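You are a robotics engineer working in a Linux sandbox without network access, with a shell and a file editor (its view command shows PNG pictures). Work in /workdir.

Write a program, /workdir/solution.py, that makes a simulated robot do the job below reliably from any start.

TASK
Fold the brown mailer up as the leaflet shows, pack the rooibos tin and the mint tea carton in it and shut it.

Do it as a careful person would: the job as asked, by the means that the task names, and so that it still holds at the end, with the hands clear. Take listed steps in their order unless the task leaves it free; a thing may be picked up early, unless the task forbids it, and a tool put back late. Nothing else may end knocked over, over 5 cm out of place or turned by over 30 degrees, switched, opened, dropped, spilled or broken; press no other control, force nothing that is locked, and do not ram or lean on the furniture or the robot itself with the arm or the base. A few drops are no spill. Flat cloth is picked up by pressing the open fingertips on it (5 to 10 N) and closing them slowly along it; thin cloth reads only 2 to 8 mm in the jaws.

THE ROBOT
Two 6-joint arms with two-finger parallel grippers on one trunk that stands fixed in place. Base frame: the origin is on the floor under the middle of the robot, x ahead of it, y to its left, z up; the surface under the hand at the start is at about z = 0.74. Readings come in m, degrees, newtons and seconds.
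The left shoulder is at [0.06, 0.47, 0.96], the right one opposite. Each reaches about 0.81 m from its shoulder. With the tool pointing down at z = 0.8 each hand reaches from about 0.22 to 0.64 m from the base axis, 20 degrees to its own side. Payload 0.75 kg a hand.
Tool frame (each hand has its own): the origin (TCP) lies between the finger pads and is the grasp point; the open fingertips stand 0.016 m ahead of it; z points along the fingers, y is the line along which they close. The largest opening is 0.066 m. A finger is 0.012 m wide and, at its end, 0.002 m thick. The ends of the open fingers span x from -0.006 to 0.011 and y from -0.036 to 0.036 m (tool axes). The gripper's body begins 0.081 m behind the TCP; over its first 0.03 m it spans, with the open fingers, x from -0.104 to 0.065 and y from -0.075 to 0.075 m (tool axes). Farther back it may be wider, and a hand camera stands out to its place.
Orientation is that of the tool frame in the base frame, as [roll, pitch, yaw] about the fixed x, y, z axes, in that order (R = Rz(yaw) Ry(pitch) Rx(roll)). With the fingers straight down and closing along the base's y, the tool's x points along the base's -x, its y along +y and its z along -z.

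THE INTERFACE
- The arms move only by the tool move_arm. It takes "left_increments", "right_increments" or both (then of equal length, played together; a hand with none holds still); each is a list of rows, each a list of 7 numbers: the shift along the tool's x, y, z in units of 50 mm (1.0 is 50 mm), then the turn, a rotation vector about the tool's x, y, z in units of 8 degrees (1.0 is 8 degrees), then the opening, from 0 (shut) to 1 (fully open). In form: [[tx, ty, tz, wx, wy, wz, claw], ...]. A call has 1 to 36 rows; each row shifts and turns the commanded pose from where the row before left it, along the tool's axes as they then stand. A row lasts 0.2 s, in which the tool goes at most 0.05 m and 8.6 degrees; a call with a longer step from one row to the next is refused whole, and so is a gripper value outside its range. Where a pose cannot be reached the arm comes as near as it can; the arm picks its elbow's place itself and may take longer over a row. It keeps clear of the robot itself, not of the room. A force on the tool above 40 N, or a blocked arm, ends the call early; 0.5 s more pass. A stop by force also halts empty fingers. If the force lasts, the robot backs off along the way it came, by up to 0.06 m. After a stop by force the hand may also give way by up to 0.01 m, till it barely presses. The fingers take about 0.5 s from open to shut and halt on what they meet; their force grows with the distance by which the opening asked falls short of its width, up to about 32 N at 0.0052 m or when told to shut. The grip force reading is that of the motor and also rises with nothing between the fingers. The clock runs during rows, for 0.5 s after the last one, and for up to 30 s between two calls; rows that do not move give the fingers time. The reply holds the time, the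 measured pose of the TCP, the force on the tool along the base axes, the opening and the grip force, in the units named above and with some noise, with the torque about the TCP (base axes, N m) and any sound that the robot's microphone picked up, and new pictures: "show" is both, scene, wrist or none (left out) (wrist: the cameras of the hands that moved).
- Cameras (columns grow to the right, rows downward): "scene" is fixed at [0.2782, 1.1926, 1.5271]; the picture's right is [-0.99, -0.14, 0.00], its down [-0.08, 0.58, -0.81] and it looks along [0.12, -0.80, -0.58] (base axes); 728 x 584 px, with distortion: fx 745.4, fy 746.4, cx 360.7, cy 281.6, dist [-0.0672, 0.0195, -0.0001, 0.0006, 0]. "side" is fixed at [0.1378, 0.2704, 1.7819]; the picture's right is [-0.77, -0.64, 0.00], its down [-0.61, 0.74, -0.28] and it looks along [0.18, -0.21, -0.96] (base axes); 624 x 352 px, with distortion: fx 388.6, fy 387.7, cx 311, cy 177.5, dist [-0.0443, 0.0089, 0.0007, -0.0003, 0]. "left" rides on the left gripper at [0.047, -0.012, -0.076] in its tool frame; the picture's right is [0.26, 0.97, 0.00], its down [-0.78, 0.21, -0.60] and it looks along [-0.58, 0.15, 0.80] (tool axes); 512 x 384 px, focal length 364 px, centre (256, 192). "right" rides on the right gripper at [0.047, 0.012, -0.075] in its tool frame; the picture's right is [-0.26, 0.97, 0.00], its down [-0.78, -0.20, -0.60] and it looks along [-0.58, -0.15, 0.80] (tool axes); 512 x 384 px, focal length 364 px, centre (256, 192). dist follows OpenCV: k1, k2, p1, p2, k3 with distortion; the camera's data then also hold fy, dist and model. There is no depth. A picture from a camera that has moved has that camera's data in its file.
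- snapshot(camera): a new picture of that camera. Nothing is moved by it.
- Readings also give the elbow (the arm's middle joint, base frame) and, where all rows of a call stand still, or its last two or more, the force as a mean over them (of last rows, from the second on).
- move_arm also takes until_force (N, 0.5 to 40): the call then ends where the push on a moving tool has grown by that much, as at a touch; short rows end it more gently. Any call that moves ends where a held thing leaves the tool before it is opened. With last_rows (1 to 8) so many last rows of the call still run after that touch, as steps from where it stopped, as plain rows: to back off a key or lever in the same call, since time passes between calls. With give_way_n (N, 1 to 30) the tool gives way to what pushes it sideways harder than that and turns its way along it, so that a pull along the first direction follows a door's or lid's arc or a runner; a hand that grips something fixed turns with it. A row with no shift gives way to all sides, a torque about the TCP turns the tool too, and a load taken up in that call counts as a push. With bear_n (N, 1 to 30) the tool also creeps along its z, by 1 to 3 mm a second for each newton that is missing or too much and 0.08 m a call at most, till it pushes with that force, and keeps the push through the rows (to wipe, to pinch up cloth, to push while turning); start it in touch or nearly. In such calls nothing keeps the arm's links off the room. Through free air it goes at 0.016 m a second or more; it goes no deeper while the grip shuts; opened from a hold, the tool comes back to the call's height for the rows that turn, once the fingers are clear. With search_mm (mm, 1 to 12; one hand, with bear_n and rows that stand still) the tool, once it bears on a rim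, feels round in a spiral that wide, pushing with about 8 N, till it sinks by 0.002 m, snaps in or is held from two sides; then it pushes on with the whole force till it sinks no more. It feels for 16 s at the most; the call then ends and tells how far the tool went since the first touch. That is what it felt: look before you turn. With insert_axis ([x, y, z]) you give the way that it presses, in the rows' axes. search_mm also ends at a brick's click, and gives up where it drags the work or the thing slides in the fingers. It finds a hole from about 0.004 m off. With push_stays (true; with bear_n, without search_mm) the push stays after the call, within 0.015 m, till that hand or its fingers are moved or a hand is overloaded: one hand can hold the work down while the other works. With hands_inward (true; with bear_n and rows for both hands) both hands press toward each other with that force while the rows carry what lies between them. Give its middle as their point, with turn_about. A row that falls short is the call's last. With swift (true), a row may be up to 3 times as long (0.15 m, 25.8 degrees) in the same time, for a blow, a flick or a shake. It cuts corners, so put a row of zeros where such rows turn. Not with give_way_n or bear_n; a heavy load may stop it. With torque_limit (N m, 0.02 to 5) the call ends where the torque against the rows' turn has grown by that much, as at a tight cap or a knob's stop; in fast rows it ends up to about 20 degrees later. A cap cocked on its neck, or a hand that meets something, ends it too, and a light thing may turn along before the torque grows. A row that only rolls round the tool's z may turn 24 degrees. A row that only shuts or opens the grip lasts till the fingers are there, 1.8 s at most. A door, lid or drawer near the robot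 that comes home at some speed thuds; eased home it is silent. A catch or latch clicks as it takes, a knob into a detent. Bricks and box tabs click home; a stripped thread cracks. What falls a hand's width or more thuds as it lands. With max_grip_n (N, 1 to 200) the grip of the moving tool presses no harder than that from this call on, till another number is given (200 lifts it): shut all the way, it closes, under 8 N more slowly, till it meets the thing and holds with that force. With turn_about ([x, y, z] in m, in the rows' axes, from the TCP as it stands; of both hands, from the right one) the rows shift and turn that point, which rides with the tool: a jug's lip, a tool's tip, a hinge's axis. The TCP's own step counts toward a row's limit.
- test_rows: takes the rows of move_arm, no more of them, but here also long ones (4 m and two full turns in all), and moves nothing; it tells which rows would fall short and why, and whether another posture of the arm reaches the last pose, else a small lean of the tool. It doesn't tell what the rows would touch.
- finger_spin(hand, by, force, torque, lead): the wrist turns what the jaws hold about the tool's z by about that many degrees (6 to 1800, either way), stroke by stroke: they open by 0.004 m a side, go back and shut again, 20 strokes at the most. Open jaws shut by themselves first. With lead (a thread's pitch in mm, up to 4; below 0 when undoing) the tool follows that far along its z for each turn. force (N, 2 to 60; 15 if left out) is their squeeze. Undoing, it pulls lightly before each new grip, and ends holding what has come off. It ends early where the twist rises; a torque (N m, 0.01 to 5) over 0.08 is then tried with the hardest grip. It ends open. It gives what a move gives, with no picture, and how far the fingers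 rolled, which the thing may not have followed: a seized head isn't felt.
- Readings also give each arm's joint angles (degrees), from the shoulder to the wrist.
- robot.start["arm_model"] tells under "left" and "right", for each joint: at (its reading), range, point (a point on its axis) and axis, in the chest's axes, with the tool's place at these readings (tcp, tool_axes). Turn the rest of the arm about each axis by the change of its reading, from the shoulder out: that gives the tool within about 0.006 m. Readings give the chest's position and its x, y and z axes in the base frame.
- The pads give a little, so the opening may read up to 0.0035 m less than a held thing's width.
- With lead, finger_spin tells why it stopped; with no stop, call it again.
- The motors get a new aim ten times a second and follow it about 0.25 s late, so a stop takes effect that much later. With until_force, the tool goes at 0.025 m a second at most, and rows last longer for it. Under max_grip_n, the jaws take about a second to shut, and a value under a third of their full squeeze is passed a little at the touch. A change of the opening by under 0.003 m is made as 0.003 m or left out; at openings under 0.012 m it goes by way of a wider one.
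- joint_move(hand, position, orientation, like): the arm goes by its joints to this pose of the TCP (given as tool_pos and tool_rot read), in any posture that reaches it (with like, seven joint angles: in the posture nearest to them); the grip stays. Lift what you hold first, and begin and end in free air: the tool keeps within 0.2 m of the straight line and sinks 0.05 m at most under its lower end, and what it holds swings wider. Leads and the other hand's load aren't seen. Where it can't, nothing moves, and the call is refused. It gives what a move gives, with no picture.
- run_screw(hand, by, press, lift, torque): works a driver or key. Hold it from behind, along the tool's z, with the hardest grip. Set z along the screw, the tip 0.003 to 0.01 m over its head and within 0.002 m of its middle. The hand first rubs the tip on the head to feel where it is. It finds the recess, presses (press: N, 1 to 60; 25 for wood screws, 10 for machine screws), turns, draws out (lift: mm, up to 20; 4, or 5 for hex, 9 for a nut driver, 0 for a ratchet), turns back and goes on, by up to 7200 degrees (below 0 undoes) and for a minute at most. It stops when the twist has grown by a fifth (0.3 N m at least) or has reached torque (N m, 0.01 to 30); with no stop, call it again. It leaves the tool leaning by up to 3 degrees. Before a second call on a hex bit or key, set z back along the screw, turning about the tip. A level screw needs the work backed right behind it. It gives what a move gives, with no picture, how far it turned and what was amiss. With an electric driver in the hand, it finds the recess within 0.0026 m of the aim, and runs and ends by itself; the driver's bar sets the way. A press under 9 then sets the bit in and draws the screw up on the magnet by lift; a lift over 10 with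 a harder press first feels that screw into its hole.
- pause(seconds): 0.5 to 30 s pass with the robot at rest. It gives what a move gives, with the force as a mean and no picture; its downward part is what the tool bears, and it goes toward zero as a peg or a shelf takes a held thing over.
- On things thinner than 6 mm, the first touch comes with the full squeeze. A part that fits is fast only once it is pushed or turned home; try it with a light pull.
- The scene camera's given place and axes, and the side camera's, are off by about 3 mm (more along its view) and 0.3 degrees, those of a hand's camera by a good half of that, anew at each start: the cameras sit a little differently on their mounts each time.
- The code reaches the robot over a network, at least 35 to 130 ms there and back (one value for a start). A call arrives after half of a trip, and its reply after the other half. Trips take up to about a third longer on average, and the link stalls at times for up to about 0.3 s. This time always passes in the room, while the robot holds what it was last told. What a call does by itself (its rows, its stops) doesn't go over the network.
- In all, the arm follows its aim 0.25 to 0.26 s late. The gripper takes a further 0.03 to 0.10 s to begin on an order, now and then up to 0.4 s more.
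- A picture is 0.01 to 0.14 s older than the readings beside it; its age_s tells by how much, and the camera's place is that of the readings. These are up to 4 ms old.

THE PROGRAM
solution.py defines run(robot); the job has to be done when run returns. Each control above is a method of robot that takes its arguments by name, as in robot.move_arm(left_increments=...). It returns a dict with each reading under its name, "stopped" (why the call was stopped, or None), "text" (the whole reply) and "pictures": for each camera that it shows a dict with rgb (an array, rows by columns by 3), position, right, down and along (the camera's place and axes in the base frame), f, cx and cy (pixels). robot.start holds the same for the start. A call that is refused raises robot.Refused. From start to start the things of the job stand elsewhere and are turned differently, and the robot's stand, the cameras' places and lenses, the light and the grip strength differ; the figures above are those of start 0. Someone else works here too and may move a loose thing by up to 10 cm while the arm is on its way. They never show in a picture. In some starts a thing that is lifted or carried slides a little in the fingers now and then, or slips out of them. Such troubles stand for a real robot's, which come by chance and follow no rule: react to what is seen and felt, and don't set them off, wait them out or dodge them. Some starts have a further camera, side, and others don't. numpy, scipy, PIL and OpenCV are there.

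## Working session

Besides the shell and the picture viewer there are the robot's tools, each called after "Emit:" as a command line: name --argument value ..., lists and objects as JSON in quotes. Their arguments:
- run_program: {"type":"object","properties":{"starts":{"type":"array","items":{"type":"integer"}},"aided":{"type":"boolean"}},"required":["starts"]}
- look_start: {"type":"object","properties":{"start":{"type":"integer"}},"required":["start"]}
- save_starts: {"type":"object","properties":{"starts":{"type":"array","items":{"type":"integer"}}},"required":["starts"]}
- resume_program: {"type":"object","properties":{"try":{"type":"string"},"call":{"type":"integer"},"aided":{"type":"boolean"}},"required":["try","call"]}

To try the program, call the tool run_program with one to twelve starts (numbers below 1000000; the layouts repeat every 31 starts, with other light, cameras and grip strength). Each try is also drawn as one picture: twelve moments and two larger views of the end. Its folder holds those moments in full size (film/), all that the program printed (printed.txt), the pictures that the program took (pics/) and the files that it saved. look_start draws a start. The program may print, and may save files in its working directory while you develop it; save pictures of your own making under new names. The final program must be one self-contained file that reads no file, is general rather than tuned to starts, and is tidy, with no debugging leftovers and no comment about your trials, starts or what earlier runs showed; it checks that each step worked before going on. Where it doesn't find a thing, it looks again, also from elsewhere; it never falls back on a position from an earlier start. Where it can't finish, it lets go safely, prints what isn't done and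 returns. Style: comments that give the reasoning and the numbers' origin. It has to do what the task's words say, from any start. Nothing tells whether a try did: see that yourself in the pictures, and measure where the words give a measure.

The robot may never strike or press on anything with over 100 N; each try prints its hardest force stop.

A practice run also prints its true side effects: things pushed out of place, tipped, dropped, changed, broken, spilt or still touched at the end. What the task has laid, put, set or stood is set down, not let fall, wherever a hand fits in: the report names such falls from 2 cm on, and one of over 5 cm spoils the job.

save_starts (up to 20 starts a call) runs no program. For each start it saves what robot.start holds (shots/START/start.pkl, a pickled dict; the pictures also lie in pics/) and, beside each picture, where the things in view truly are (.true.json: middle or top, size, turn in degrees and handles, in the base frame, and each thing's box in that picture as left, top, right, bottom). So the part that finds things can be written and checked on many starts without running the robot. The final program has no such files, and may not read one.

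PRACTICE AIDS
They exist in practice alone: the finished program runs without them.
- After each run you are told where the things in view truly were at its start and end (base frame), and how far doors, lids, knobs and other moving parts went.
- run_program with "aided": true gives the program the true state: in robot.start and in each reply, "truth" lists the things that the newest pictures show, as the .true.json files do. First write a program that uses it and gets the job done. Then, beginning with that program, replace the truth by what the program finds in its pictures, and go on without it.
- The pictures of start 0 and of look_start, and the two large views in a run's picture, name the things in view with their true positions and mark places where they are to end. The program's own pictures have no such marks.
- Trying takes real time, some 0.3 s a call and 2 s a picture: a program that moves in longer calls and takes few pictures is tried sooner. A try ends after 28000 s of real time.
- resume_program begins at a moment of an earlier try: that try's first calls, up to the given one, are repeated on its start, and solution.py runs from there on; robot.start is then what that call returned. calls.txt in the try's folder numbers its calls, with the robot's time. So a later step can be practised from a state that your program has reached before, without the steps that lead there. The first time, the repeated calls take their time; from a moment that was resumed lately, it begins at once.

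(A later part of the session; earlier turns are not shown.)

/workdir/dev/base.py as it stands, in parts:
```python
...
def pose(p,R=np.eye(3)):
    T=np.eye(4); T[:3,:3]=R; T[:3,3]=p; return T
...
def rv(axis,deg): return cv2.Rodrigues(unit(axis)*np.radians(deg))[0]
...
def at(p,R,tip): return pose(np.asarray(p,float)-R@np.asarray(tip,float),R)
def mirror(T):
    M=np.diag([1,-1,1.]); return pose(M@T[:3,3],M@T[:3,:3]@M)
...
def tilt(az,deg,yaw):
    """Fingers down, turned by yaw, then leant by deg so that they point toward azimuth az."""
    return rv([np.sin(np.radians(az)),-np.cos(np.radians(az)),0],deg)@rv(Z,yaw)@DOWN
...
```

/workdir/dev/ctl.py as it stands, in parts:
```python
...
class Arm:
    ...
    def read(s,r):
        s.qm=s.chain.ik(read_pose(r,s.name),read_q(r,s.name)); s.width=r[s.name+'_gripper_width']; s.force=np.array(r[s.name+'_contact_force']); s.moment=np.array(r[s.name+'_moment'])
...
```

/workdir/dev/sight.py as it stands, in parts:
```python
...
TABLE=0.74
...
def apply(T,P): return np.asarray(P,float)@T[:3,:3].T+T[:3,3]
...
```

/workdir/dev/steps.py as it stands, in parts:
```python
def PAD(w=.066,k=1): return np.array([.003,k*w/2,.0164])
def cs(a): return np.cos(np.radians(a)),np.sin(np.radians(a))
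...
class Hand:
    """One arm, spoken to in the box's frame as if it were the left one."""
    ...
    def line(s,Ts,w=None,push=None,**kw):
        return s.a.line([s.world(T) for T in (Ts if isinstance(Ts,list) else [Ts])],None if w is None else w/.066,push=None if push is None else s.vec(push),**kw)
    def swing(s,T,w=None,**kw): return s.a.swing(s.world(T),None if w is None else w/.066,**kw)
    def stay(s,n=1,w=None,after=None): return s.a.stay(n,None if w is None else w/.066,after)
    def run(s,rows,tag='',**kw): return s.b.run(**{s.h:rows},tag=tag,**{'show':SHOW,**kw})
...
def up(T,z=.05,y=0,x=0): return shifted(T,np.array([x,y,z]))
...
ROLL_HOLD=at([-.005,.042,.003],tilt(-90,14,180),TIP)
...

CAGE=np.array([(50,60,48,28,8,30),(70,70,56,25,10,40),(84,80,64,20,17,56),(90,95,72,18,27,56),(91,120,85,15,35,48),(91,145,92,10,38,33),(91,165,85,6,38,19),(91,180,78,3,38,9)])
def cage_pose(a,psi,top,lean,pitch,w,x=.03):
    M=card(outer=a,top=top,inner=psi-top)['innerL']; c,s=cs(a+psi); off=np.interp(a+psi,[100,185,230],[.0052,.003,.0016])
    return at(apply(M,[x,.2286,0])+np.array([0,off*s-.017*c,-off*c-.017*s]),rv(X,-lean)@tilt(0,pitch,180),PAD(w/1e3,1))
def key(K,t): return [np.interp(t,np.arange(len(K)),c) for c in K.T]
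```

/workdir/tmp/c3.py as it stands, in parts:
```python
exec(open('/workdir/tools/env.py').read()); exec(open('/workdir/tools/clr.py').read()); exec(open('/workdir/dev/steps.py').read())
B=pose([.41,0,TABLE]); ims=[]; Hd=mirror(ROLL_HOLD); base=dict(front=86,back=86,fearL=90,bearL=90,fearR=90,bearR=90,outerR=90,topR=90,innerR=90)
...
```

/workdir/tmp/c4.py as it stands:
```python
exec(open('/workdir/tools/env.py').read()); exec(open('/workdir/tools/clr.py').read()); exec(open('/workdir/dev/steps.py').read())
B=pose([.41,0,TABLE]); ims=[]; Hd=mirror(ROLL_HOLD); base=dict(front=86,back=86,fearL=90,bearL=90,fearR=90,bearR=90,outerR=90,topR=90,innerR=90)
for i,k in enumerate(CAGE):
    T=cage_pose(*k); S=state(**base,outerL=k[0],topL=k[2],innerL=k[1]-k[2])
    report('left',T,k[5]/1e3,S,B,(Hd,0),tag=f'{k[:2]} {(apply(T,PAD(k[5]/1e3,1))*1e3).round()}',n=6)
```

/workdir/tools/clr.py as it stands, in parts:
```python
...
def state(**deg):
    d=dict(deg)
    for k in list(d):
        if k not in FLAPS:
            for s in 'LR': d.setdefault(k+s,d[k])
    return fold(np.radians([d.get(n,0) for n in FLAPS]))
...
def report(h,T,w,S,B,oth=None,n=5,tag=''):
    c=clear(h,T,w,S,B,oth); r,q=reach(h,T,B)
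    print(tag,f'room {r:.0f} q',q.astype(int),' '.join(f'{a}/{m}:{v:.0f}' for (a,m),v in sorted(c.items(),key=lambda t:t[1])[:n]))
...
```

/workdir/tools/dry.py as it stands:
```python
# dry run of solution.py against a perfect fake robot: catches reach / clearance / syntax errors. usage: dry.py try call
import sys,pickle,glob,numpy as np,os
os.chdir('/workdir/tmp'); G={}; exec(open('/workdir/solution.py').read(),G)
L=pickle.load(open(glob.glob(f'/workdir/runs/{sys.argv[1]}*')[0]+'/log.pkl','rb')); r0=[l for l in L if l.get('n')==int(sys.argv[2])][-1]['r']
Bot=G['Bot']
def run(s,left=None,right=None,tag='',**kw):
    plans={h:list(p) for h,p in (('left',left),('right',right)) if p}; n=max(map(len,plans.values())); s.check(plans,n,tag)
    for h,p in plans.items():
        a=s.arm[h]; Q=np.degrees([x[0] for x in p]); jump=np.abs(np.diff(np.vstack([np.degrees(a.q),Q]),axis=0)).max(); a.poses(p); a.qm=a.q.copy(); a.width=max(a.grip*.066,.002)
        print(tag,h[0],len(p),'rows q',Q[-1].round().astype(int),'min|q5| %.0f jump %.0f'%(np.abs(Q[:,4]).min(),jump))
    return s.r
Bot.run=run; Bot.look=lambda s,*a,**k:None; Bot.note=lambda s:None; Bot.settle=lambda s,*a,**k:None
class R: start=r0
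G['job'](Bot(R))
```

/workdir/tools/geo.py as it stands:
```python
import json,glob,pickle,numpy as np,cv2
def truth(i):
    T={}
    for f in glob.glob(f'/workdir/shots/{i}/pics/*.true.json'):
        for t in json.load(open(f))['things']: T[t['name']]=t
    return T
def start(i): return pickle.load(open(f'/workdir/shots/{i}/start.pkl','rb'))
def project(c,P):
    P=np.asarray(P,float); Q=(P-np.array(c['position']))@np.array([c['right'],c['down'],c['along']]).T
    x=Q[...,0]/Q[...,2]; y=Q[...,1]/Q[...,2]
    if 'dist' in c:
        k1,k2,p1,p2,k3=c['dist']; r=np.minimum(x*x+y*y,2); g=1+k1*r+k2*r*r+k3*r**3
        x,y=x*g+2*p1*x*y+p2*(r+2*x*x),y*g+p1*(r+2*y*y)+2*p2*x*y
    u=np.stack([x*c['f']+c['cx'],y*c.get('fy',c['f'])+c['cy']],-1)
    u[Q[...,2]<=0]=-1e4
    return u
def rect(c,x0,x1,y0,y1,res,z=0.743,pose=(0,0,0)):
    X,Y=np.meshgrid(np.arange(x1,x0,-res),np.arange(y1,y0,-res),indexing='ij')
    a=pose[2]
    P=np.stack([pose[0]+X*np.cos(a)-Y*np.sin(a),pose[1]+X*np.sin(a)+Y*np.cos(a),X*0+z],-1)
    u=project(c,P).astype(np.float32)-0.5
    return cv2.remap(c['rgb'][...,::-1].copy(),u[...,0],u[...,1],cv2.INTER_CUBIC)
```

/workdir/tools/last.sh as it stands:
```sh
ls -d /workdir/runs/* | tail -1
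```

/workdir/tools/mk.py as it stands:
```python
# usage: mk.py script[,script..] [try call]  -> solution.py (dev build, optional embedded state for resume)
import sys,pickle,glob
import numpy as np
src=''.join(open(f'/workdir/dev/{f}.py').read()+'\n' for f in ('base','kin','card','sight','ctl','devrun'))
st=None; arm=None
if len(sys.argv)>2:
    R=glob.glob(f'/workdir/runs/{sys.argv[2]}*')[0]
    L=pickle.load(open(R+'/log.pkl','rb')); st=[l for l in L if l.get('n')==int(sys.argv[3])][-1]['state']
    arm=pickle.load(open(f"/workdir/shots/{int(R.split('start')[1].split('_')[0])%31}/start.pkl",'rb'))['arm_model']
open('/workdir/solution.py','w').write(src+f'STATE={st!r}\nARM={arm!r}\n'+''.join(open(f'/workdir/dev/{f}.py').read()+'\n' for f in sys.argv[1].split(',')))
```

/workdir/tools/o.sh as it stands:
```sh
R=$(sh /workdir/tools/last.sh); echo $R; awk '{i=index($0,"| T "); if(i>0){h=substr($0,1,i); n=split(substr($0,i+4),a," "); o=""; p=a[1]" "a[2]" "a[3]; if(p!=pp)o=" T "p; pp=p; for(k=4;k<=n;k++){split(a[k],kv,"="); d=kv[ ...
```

```bash
cd /workdir; python3 - <<'E'
s=open('dev/steps.py').read()
s=s.replace("np.array([0,off*s-.017*c,-off*c-.017*s]),rv(X,-lean)@tilt(0,pitch,180)","np.array([0,off*s-d*c,-off*c-d*s]),rv(X,-lean)@tilt(0,pitch,180)").replace("c,s=cs(a+psi); off=np.interp(a+psi,[100,185,230],[.0052,.003,.0016])","c,s=cs(a+psi); off=np.interp(a+psi,[100,185,230],[.0052,.003,.0016]); d=np.interp(psi,[95,145],[.018,.024])")
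s=s.replace("CAGE=np.array([(50,60,48,28,8,30)","CAGE=np.array([(50,60,48,26,12,30)")
open('dev/steps.py','w').write(s)
E
python3 tmp/c4.py; python3 tools/mk.py steps,e28 049 103
```

```text
[50 60] [ 30. 128.  98.] room 10 q [  35   24  106   29   28 -165] f+/innerL:1 f-/innerL:24 f+/wingL:27 f-/topL:31 f-/outerL:37 f-/wingL:38
[70 70] [30. 86. 97.] room 19 q [  39   28   98   23   32 -156] f+/innerL:1 f-/innerL:12 f-/topL:13 f-/outerL:18 cam/wingL:24 f-/wingL:26
[84 80] [30. 59. 83.] room 39 q [  45   31   96    3   27 -134] f+/innerL:1 f-/outerL:5 f-/topL:7 cam/lid:8 cam/tuck:9 cam/wingL:12
[90 95] [30. 49. 66.] room 37 q [ 50  33  99 -30  20 -99] f+/innerL:0 f-/outerL:2 f-/bearL:6 f-/topL:10 f-/innerL:16 rail/other:17
[ 91 120] [30. 56. 46.] room 34 q [ 54  36 101 -63  22 -66] f+/innerL:0 f-/outerL:2 f-/bearL:5 rail/other:8 f-/topL:14 f-/fearL:14
[ 91 145] [30. 69. 35.] room 32 q [ 55  38 100 -68  28 -63] f+/innerL:0 f-/outerL:1 f-/bearL:4 rail/other:7 rail/topL:9 rail/outerL:10
[ 91 165] [30. 80. 30.] room 31 q [ 56  39  99 -64  31 -69] f+/innerL:0 f-/outerL:0 f-/bearL:2 rail/other:7 rail/topL:7 f-/fearL:7
[ 91 180] [30. 90. 29.] room 31 q [ 56  39  98 -61  34 -73] f+/innerL:-0 f+/topL:-0 f-/outerL:0 f-/bearL:2 f+/bearL:4 f-/topL:5
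```

Emit:
resume_program --try "049_start18" --call 103 --aided true

```text
start 18: the program ran to its end; ended at 353 s after 5 calls; force stops 1, the hardest at 40 N; side effects: mailer right roll is still touched; picture: runs/052_start18/film.png
truly, at the start (base frame, m): brown mailer middle [0.304, -0.007, 0.741], turned -88.0 degrees; rooibos tin middle [0.378, 0.31, 0.749], turned -57.0 degrees; brown mailer inside top [0.308, -0.006, 0.743], turned -88.0 degrees; mint tea carton middle [0.396, -0.294, 0.749], turned 32.0 degrees; brown mailer right back ear middle [0.396, -0.123, 0.741], turned to 0.0 degrees (shut 90.0, open 0.0); brown mailer right wall top middle [0.311, -0.171, 0.741], turned to 0.0 degrees (shut 90.0, open 0.0); brown mailer right inner wall middle [0.312, -0.206, 0.741], turned to 0.0 degrees (shut 90.0, open 0.0); brown mailer right outer wall middle [0.31, -0.137, 0.741], turned to -0.0 degrees (shut 90.0, open 0.0); brown mailer right lid wing middle [0.483, -0.11, 0.741], turned to 0.0 degrees (shut 90.0, open 0.0); brown mailer right front ear middle [0.223, -0.13, 0.741], turned to -0.0 degrees (shut 90.0, open 0.0); brown mailer left inner wall middle [0.296, 0.192, 0.741], turned to 0.0 degrees (shut 90.0, open 0.0); brown mailer back wall middle [0.392, -0.003, 0.741], turned to -0.0 degrees (shut 90.0, open 0.0); brown mailer left wall top middle [0.298, 0.158, 0.741], turned to 0.0 degrees (shut 90.0, open 0.0); brown mailer left back ear middle [0.386, 0.117, 0.741], turned to 0.0 degrees (shut 90.0, open 0.0); brown mailer left outer wall middle [0.299, 0.123, 0.741], turned to -0.0 degrees (shut 90.0, open 0.0); brown mailer lid middle [0.479, 0.0, 0.741], turned to -0.0 degrees (shut 90.0, open 0.0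)
truly, at the end (base frame, m): brown mailer middle [0.41, 0.0, 0.741], turned -89.0 degrees; rooibos tin middle [0.378, 0.31, 0.749], turned -57.0 degrees; brown mailer inside top [0.414, 0.0, 0.743], turned -89.0 degrees; mint tea carton middle [0.404, -0.289, 0.749], turned 31.0 degrees; brown mailer right wall top middle [0.411, -0.093, 0.805], turned to 76.0 degrees (shut 90.0, open 0.0); brown mailer right inner wall middle [0.41, -0.058, 0.804], turned to 14.8 degrees (shut 90.0, open 0.0); brown mailer right back ear middle [0.45, -0.078, 0.773], turned to 129.9 degrees (shut 90.0, open 0.0); brown mailer right outer wall middle [0.411, -0.097, 0.773], turned to 92.2 degrees (shut 90.0, open 0.0); brown mailer left back ear middle [0.442, 0.091, 0.773], turned to 98.5 degrees (shut 90.0, open 0.0); brown mailer right lid wing middle [0.477, -0.11, 0.859], turned to -0.1 degrees (shut 90.0, open 0.0); brown mailer back wall middle [0.469, 0.001, 0.773], turned to 85.6 degrees (shut 90.0, open 0.0); brown mailer left outer wall middle [0.408, 0.13, 0.742], turned to 0.4 degrees (shut 90.0, open 0.0); brown mailer front wall middle [0.322, -0.001, 0.744], turned to 3.8 degrees (shut 90.0, open 0.0); brown mailer lid middle [0.475, 0.001, 0.859], turned to -0.3 degrees (shut 90.0, open 0.0); brown mailer left front ear middle [0.321, 0.119, 0.744], turned to 0.8 degrees (shut 90.0, open 0.0); brown mailer left lid wing middle [0.473, 0.111, 0.859], turned to 2.7 degrees (shut 90.0, open 0.0)
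truly, parts that move: brown mailer right back ear turns from 90 (shut) to 0 (open) degrees: 0 at the start, 0 to 131.3 on the way, 129.9 at the end; brown mailer right wall top turns from 90 (shut) to 0 (open) degrees: 0 at the start, 0 to 89.2 on the way, 76 at the end; brown mailer right inner wall turns from 90 (shut) to 0 (open) degrees: 0 at the start, 0 to 19.5 on the way, 14.8 at the end; brown mailer right outer wall turns from 90 (shut) to 0 (open) degrees: -0 at the start, -0 to 92.3 on the way, 92.2 at the end; brown mailer right lid wing turns from 90 (shut) to 0 (open) degrees: 0 at the start, -0.1 to 0 on the way, -0.1 at the end; brown mailer right front ear turns from 90 (shut) to 0 (open) degrees: -0 at the start, -0 to -0 on the way, -0 at the end; brown mailer left inner wall turns from 90 (shut) to 0 (open) degrees: 0 at the start, 0 to 0 on the way, 0 at the end; brown mailer back wall turns from 90 (shut) to 0 (open) degrees: -0 at the start, -0 to 86 on the way, 85.6 at the end
```

```bash
cd /workdir; sh tools/o.sh 30 260
```

```text
/workdir/runs/052_start18
#104 wait r -10 -91 76 e 0 2 -2 F -9 -12 27 w62 | T 408 -2 0 back=86 bearL=99 front=4 innerR=6 outerR=92 topR=89
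#105 off r -10 -183 109 e 0 0 0 F 7 3 -8 w62 | innerR=20 outerR=52 topR=50 wingL=3
#106 cage r 25 -149 106 e 1 -1 1 F -6 -6 3 w30 | bearR=98
#107 roll3 r 21 -70 90 e 1 10 20 F -6 2 20 w56 | outerR=90 topR=75
    0.1
   CLOSE roll5: hands 5
#108 roll5 r 22 -69 86 e 4 18 43 F -1 1 4 w41 stopped in row 6 (left hand): the force on the tool passed i|   ODD {'stops so far': '1, the hardest at 40 N', 'stopped in row 6 (left hand)': 'the force on the tool passed its limit at 40 N (the readings are from 
T 410 0 1 back=86 bearL=98 bearR=131 front=4 innerR=15 outerR=92 topR=76 wingL=3
EXC Failed('stopped: stopped in row 6 (left hand): the force on the tool passed its limit at 40 N (the readings are from after the stop); the commanded pose is now the measured one') ['job:657', 'run:500', 'run:425']
```

```bash
cd /workdir; python3 - <<'E'
s=open('dev/steps.py').read()
a=s.index('CAGE=np.array'); b=s.index('def key(')
s=s[:a]+'''CAGE=np.array([(134,98,28,14,66),(90,92,26,16,66),(70,78,24,21,66),(64,64,20,27,66),(58,61,17,31,46),(57,46,15,35,46),(69,35,10,38,32),(80,30,6,38,19),(90,29,3,38,9)])
def cage_pose(y,z,lean,pitch,w,x=.03): return at([x,y/1e3,z/1e3],rv(X,-lean)@tilt(0,pitch,180),PAD(w/1e3,1))
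'''+s[b:]
open('dev/steps.py','w').write(s)
E
cat > tmp/c4.py <<'E'
exec(open('/workdir/tools/env.py').read()); exec(open('/workdir/tools/clr.py').read()); exec(open('/workdir/dev/steps.py').read())
B=pose([.41,0,TABLE]); ims=[]; Hd=mirror(ROLL_HOLD); base=dict(front=86,back=86,fearL=90,bearL=90,fearR=90,bearR=90,outerR=90,topR=90,innerR=90)
for k,a in zip(CAGE,[(52,50,20),(65,55,22),(70,65,28),(74,72,34),(90,66,30),(90,85,35),(90,92,54),(90,85,80),(90,78,102)]):
    T=cage_pose(*k); S=state(**base,outerL=a[0],topL=a[1],innerL=a[2])
    report('left',T,k[4]/1e3,S,B,(Hd,0),tag=f'{k[:2]} {(apply(T,PAD(k[4]/1e3,-1))*1e3).round()}',n=6)
E
python3 tmp/c4.py
cat > dev/e28.py <<'E'
def job(b):
    O,H=Hand(b,'left'),Hand(b,'right')
    T=cage_pose(*CAGE[0]); H.run(H.line(T,after=H.swing(up(T,.01,.03),.066),v=.01),'cage')
    for i,j in ((0,3),(3,4),(4,6),(6,7),(7,8)):
        rows=None
        for t in np.arange(i,j,.25)+.25: k=key(CAGE,t); rows=H.line(cage_pose(*k),k[4]/1e3 if t!=7.75 else .012,after=rows,v=.008)
        H.run(rows,f'roll{j}'); print('   ',b.r['right_grasp_force'])
    H.run(H.stay(4,0),'pinch')
    for w in (.012,.015,.018): H.run(H.stay(3,w),f'open{w}')
    H.run(H.line(up(H.aim,.07,0,-.05),after=H.stay(3,.03)),'off')
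E
python3 tools/mk.py steps,e28 052 105
```

```text
[134  98] [ 30. 192.  67.] room -2 q [  33   22  111   39   23 -177] f+/innerL:16 f+/wingL:27 f+/topL:39 f+/outerL:45 f+/back:46 cam/wingL:46
[90 92] [ 30. 149.  63.] room 17 q [  39   26  105   25   21 -158] f+/innerL:0 f-/topL:23 f-/outerL:23 cam/wingL:26 f-/innerL:27 f+/wingL:27
[70 78] [ 30. 130.  51.] room 39 q [  44   29  104    5   15 -136] f+/innerL:-4 f-/outerL:12 f-/topL:13 cam/wingL:15 f-/innerL:20 f+/lid:26
[64 64] [ 30. 126.  41.] room 39 q [ 48  31 104 -32  14 -98] f+/innerL:-5 f-/outerL:14 f-/topL:17 cam/wingL:22 f-/innerL:24 f+/back:25
[58 61] [ 30. 102.  48.] room 37 q [ 52  33 101 -47  20 -82] f+/innerL:-6 f-/outerL:2 f-/bearL:5 f-/topL:9 f-/innerL:15 rail/other:16
[57 46] [ 30. 101.  34.] room 34 q [ 54  36 101 -64  22 -66] f+/innerL:-3 f-/outerL:1 f-/bearL:4 rail/other:8 f-/topL:12 f-/fearL:13
[69 35] [ 30. 101.  29.] room 32 q [ 56  38 100 -68  28 -63] f+/innerL:0 f-/outerL:0 f-/bearL:4 rail/other:7 rail/topL:9 f-/topL:10
[80 30] [30. 99. 28.] room 31 q [ 56  39  99 -64  31 -69] f-/outerL:0 f+/innerL:0 f-/bearL:2 f-/topL:6 rail/other:7 f-/fearL:7
[90 29] [30. 99. 29.] room 31 q [ 56  39  98 -62  34 -73] f-/outerL:0 f+/innerL:0 f+/topL:1 f-/bearL:2 f+/bearL:3 f-/topL:5
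```

Emit:
resume_program --try "052_start18" --call 105 --aided true

```text
start 18: the program ran to its end; ended at 342 s after 0 calls; force stops 0; side effects: mailer is still touched; picture: runs/053_start18/film.png
truly, at the start (base frame, m): brown mailer middle [0.304, -0.007, 0.741], turned -88.0 degrees; rooibos tin middle [0.378, 0.31, 0.749], turned -57.0 degrees; brown mailer inside top [0.308, -0.006, 0.743], turned -88.0 degrees; mint tea carton middle [0.396, -0.294, 0.749], turned 32.0 degrees; brown mailer right back ear middle [0.396, -0.123, 0.741], turned to 0.0 degrees (shut 90.0, open 0.0); brown mailer right wall top middle [0.311, -0.171, 0.741], turned to 0.0 degrees (shut 90.0, open 0.0); brown mailer right inner wall middle [0.312, -0.206, 0.741], turned to 0.0 degrees (shut 90.0, open 0.0); brown mailer right outer wall middle [0.31, -0.137, 0.741], turned to -0.0 degrees (shut 90.0, open 0.0); brown mailer right lid wing middle [0.483, -0.11, 0.741], turned to 0.0 degrees (shut 90.0, open 0.0); brown mailer right front ear middle [0.223, -0.13, 0.741], turned to -0.0 degrees (shut 90.0, open 0.0); brown mailer left inner wall middle [0.296, 0.192, 0.741], turned to 0.0 degrees (shut 90.0, open 0.0); brown mailer back wall middle [0.392, -0.003, 0.741], turned to -0.0 degrees (shut 90.0, open 0.0); brown mailer left wall top middle [0.298, 0.158, 0.741], turned to 0.0 degrees (shut 90.0, open 0.0); brown mailer left back ear middle [0.386, 0.117, 0.741], turned to 0.0 degrees (shut 90.0, open 0.0); brown mailer left outer wall middle [0.299, 0.123, 0.741], turned to -0.0 degrees (shut 90.0, open 0.0); brown mailer lid middle [0.479, 0.0, 0.741], turned to -0.0 degrees (shut 90.0, open 0.0)
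truly, at the end (base frame, m): brown mailer middle [0.408, -0.002, 0.741], turned -90.0 degrees; rooibos tin middle [0.378, 0.31, 0.749], turned -57.0 degrees; brown mailer inside top [0.412, -0.002, 0.743], turned -90.0 degrees; mint tea carton middle [0.404, -0.289, 0.749], turned 31.0 degrees; brown mailer left back ear middle [0.442, 0.089, 0.773], turned to 98.6 degrees (shut 90.0, open 0.0); brown mailer right inner wall middle [0.407, -0.122, 0.824], turned to 19.5 degrees (shut 90.0, open 0.0); brown mailer right wall top middle [0.407, -0.138, 0.795], turned to 49.9 degrees (shut 90.0, open 0.0); brown mailer back wall middle [0.467, -0.002, 0.773], turned to 86.0 degrees (shut 90.0, open 0.0); brown mailer left outer wall middle [0.408, 0.128, 0.742], turned to 0.3 degrees (shut 90.0, open 0.0); brown mailer front wall middle [0.32, -0.002, 0.744], turned to 3.8 degrees (shut 90.0, open 0.0); brown mailer right lid wing middle [0.473, -0.113, 0.86], turned to -0.1 degrees (shut 90.0, open 0.0); brown mailer right outer wall middle [0.407, -0.12, 0.766], turned to 52.0 degrees (shut 90.0, open 0.0); brown mailer left front ear middle [0.322, 0.118, 0.744], turned to 0.8 degrees (shut 90.0, open 0.0); brown mailer left wall top middle [0.409, 0.163, 0.742], turned to -0.0 degrees (shut 90.0, open 0.0); brown mailer lid middle [0.473, -0.002, 0.859], turned to -0.4 degrees (shut 90.0, open 0.0); brown mailer left lid wing middle [0.472, 0.108, 0.86], turned to 2.7 degrees (shut 90.0, open 0.0)
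truly, parts that move: brown mailer right back ear turns from 90 (shut) to 0 (open) degrees: 0 at the start, 0 to 0 on the way, 0 at the end; brown mailer right wall top turns from 90 (shut) to 0 (open) degrees: 0 at the start, 0 to 89.2 on the way, 49.9 at the end; brown mailer right inner wall turns from 90 (shut) to 0 (open) degrees: 0 at the start, 0 to 19.5 on the way, 19.5 at the end; brown mailer right outer wall turns from 90 (shut) to 0 (open) degrees: -0 at the start, -0 to 91.7 on the way, 52 at the end; brown mailer right lid wing turns from 90 (shut) to 0 (open) degrees: 0 at the start, -0.1 to 0 on the way, -0.1 at the end; brown mailer right front ear turns from 90 (shut) to 0 (open) degrees: -0 at the start, -0 to -0 on the way, -0 at the end; brown mailer left inner wall turns from 90 (shut) to 0 (open) degrees: 0 at the start, 0 to 0 on the way, 0 at the end; brown mailer back wall turns from 90 (shut) to 0 (open) degrees: -0 at the start, -0 to 86 on the way, 86 at the end
```

```bash
cd /workdir; sh tools/o.sh 30 260
```

```text
/workdir/runs/053_start18
EXC Failed('right hand cannot reach [ 0.429 -0.205  0.846] [ 28.  18. 116.  45.  26. 178.]') ['job:649', 'swing:498', 'swing:370']
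```

```bash
cd /workdir; python3 - <<'E'
s=open('dev/steps.py').read()
s=s.replace("rv(X,-lean)@tilt(0,pitch,180),PAD(w/1e3,1))","rv(X,-lean)@tilt(0,pitch,180+np.interp(z,[78,98],[0,22])),PAD(w/1e3,1))")
open('dev/steps.py','w').write(s)
E
python3 tmp/c4.py | head -3; python3 tools/mk.py steps,e28 052 105; python3 tools/dry.py 052 105 | grep -v '^ '
```

```text
[134  98] [  6. 185.  64.] room 20 q [  34   22  113   40   22 -155] f+/innerL:15 f+/wingL:25 f+/topL:40 f+/outerL:46 f-/topL:46 f-/innerL:47
[90 92] [ 13. 145.  60.] room 33 q [  40   26  107   24   20 -142] f+/innerL:0 f-/outerL:17 f-/topL:17 f-/innerL:22 cam/wingL:26 f+/wingL:26
[70 78] [ 30. 130.  51.] room 39 q [  44   29  104    5   15 -136] f+/innerL:-4 f-/outerL:12 f-/topL:13 cam/wingL:15 f-/innerL:20 f+/lid:26
cage r 20 rows q [  33   21  114   43   22 -154] min|q5| 22 jump 4
roll3 r 16 rows q [ 47  30 106 -32  14 -94] min|q5| 14 jump 11
roll4 r 4 rows q [ 51  32 103 -47  20 -78] min|q5| 15 jump 5
roll6 r 8 rows q [ 55  37 102 -67  28 -59] min|q5| 20 jump 5
roll7 r 4 rows q [ 55  38 100 -63  31 -65] min|q5| 29 jump 2
roll8 r 4 rows q [ 55  38  99 -61  34 -69] min|q5| 32 jump 1
pinch r 4 rows q [ 55  38  99 -61  34 -69] min|q5| 34 jump 0
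open0.012 r 3 rows q [ 55  38  99 -61  34 -69] min|q5| 34 jump 0
open0.015 r 3 rows q [ 55  38  99 -61  34 -69] min|q5| 34 jump 0
open0.018 r 3 rows q [ 55  38  99 -61  34 -69] min|q5| 34 jump 0
off r 7 rows q [ 61  26 105 -52  41 -75] min|q5| 34 jump 3
```

Emit:
resume_program --try "052_start18" --call 105 --aided true

```text
start 18: the program ran to its end; ended at 357 s after 5 calls; force stops 0; side effects: mailer is still touched; mailer lid is still touched; mailer right side is still touched; mailer right inner is still touched; picture: runs/054_start18/film.png
truly, at the start (base frame, m): brown mailer middle [0.304, -0.007, 0.741], turned -88.0 degrees; rooibos tin middle [0.378, 0.31, 0.749], turned -57.0 degrees; brown mailer inside top [0.308, -0.006, 0.743], turned -88.0 degrees; mint tea carton middle [0.396, -0.294, 0.749], turned 32.0 degrees; brown mailer right back ear middle [0.396, -0.123, 0.741], turned to 0.0 degrees (shut 90.0, open 0.0); brown mailer right wall top middle [0.311, -0.171, 0.741], turned to 0.0 degrees (shut 90.0, open 0.0); brown mailer right inner wall middle [0.312, -0.206, 0.741], turned to 0.0 degrees (shut 90.0, open 0.0); brown mailer right outer wall middle [0.31, -0.137, 0.741], turned to -0.0 degrees (shut 90.0, open 0.0); brown mailer right lid wing middle [0.483, -0.11, 0.741], turned to 0.0 degrees (shut 90.0, open 0.0); brown mailer right front ear middle [0.223, -0.13, 0.741], turned to -0.0 degrees (shut 90.0, open 0.0); brown mailer left inner wall middle [0.296, 0.192, 0.741], turned to 0.0 degrees (shut 90.0, open 0.0); brown mailer back wall middle [0.392, -0.003, 0.741], turned to -0.0 degrees (shut 90.0, open 0.0); brown mailer left wall top middle [0.298, 0.158, 0.741], turned to 0.0 degrees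 (shut 90.0, open 0.0); brown mailer left back ear middle [0.386, 0.117, 0.741], turned to 0.0 degrees (shut 90.0, open 0.0); brown mailer left outer wall middle [0.299, 0.123, 0.741], turned to -0.0 degrees (shut 90.0, open 0.0); brown mailer lid middle [0.479, 0.0, 0.741], turned to -0.0 degrees (shut 90.0, open 0.0)
truly, at the end (base frame, m): brown mailer middle [0.408, -0.002, 0.742], turned -90.0 degrees; rooibos tin middle [0.378, 0.31, 0.749], turned -57.0 degrees; brown mailer inside top [0.412, -0.002, 0.743], turned -90.0 degrees; mint tea carton middle [0.404, -0.289, 0.749], turned 31.0 degrees; brown mailer right outer wall middle [0.408, -0.101, 0.773], turned to 89.1 degrees (shut 90.0, open 0.0); brown mailer right inner wall middle [0.408, -0.084, 0.775], turned to 63.6 degrees (shut 90.0, open 0.0); brown mailer right wall top middle [0.408, -0.098, 0.804], turned to 97.6 degrees (shut 90.0, open 0.0); brown mailer left back ear middle [0.441, 0.089, 0.773], turned to 98.6 degrees (shut 90.0, open 0.0); brown mailer back wall middle [0.466, -0.002, 0.773], turned to 87.8 degrees (shut 90.0, open 0.0); brown mailer left outer wall middle [0.408, 0.128, 0.742], turned to 0.2 degrees (shut 90.0, open 0.0); brown mailer right lid wing middle [0.47, -0.112, 0.86], turned to -0.1 degrees (shut 90.0, open 0.0); brown mailer front wall middle [0.32, -0.002, 0.744], turned to 3.8 degrees (shut 90.0, open 0.0); brown mailer left front ear middle [0.322, 0.118, 0.744], turned to 0.8 degrees (shut 90.0, open 0.0); brown mailer left wall top middle [0.408, 0.163, 0.742], turned to -0.0 degrees (shut 90.0, open 0.0); brown mailer right front ear middle [0.321, -0.122, 0.744], turned to -0.0 degrees (shut 90.0, open 0.0); brown mailer lid middle [0.471, -0.002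, 0.859], turned to -1.5 degrees (shut 90.0, open 0.0)
truly, parts that move: brown mailer right back ear turns from 90 (shut) to 0 (open) degrees: 0 at the start, 0 to 101.6 on the way, 98.9 at the end; brown mailer right wall top turns from 90 (shut) to 0 (open) degrees: 0 at the start, 0 to 97.6 on the way, 97.6 at the end; brown mailer right inner wall turns from 90 (shut) to 0 (open) degrees: 0 at the start, 0 to 63.6 on the way, 63.6 at the end; brown mailer right outer wall turns from 90 (shut) to 0 (open) degrees: -0 at the start, -0 to 91.7 on the way, 89.1 at the end; brown mailer right lid wing turns from 90 (shut) to 0 (open) degrees: 0 at the start, -0.1 to 0 on the way, -0.1 at the end; brown mailer right front ear turns from 90 (shut) to 0 (open) degrees: -0 at the start, -0 to -0 on the way, -0 at the end; brown mailer left inner wall turns from 90 (shut) to 0 (open) degrees: 0 at the start, 0 to 0 on the way, 0 at the end; brown mailer back wall turns from 90 (shut) to 0 (open) degrees: -0 at the start, -0 to 87.8 on the way, 87.8 at the end
```

```bash
cd /workdir; sh tools/o.sh 30 260
```

```text
/workdir/runs/054_start18
#106 cage r 12 -166 96 e 1 -1 1 F -6 -5 4 w66 | T 408 -2 0 back=86 bearL=99 bearR=98 front=4 innerR=20 outerR=52 topR=50 wingL=3
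#107 roll3 r 21 -100 67 e 1 0 2 F -6 -6 5 w66 | bearR=102 innerR=30 outerR=72 topR=80
    0.4
#108 roll4 r 21 -84 69 e 2 -1 2 F -5 -8 6 w46 | bearR=99 outerR=82 topR=77
    1.2
   CLOSE roll6: hands 6
#109 roll6 r 20 -86 48 e 2 1 5 F -4 -6 5 w30 | back=88 innerR=54 lid=-2 outerR=89 topR=93
    0.2
   CLOSE roll7: hands 7
#110 roll7 r 20 -87 46 e 2 3 6 F 1 0 1 w20 stopped in row 4 (right hand): the held thing left the tool;|   ODD {'stopped in row 4 (right hand)': 'the held thing left the tool; the commanded pose is now the measured one'}
T 408 -2 0 back=88 bearL=99 front=4 innerR=64 outerR=89 topR=98
EXC Failed('stopped: stopped in row 4 (right hand): the held thing left the tool; the commanded pose is now the measured one') ['job:653', 'run:500', 'run:425']
```

```bash
cd /workdir; ls; wc -l dev/*.py
```

```text
dev
pics
runs
shots
solution.py
start0
tmp
tools
   37 dev/base.py
   22 dev/card.py
  127 dev/ctl.py
   15 dev/devrun.py
   18 dev/e1.py
   23 dev/e10.py
   12 dev/e11.py
   15 dev/e12.py
   16 dev/e13.py
   17 dev/e14.py
   13 dev/e15.py
   18 dev/e16.py
    7 dev/e17.py
   17 dev/e18.py
   21 dev/e19.py
   14 dev/e2.py
    8 dev/e20.py
    5 dev/e21.py
    9 dev/e22.py
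   14 dev/e23.py
    9 dev/e24.py
    3 dev/e25.py
   10 dev/e26.py
   11 dev/e27.py
   10 dev/e28.py
   20 dev/e3.py
   26 dev/e4.py
   21 dev/e5.py
   31 dev/e6.py
   15 dev/e7.py
   12 dev/e8.py
   25 dev/e9.py
   47 dev/kin.py
   17 dev/mv.py
  224 dev/sight.py
  165 dev/steps.py
 1074 total
```

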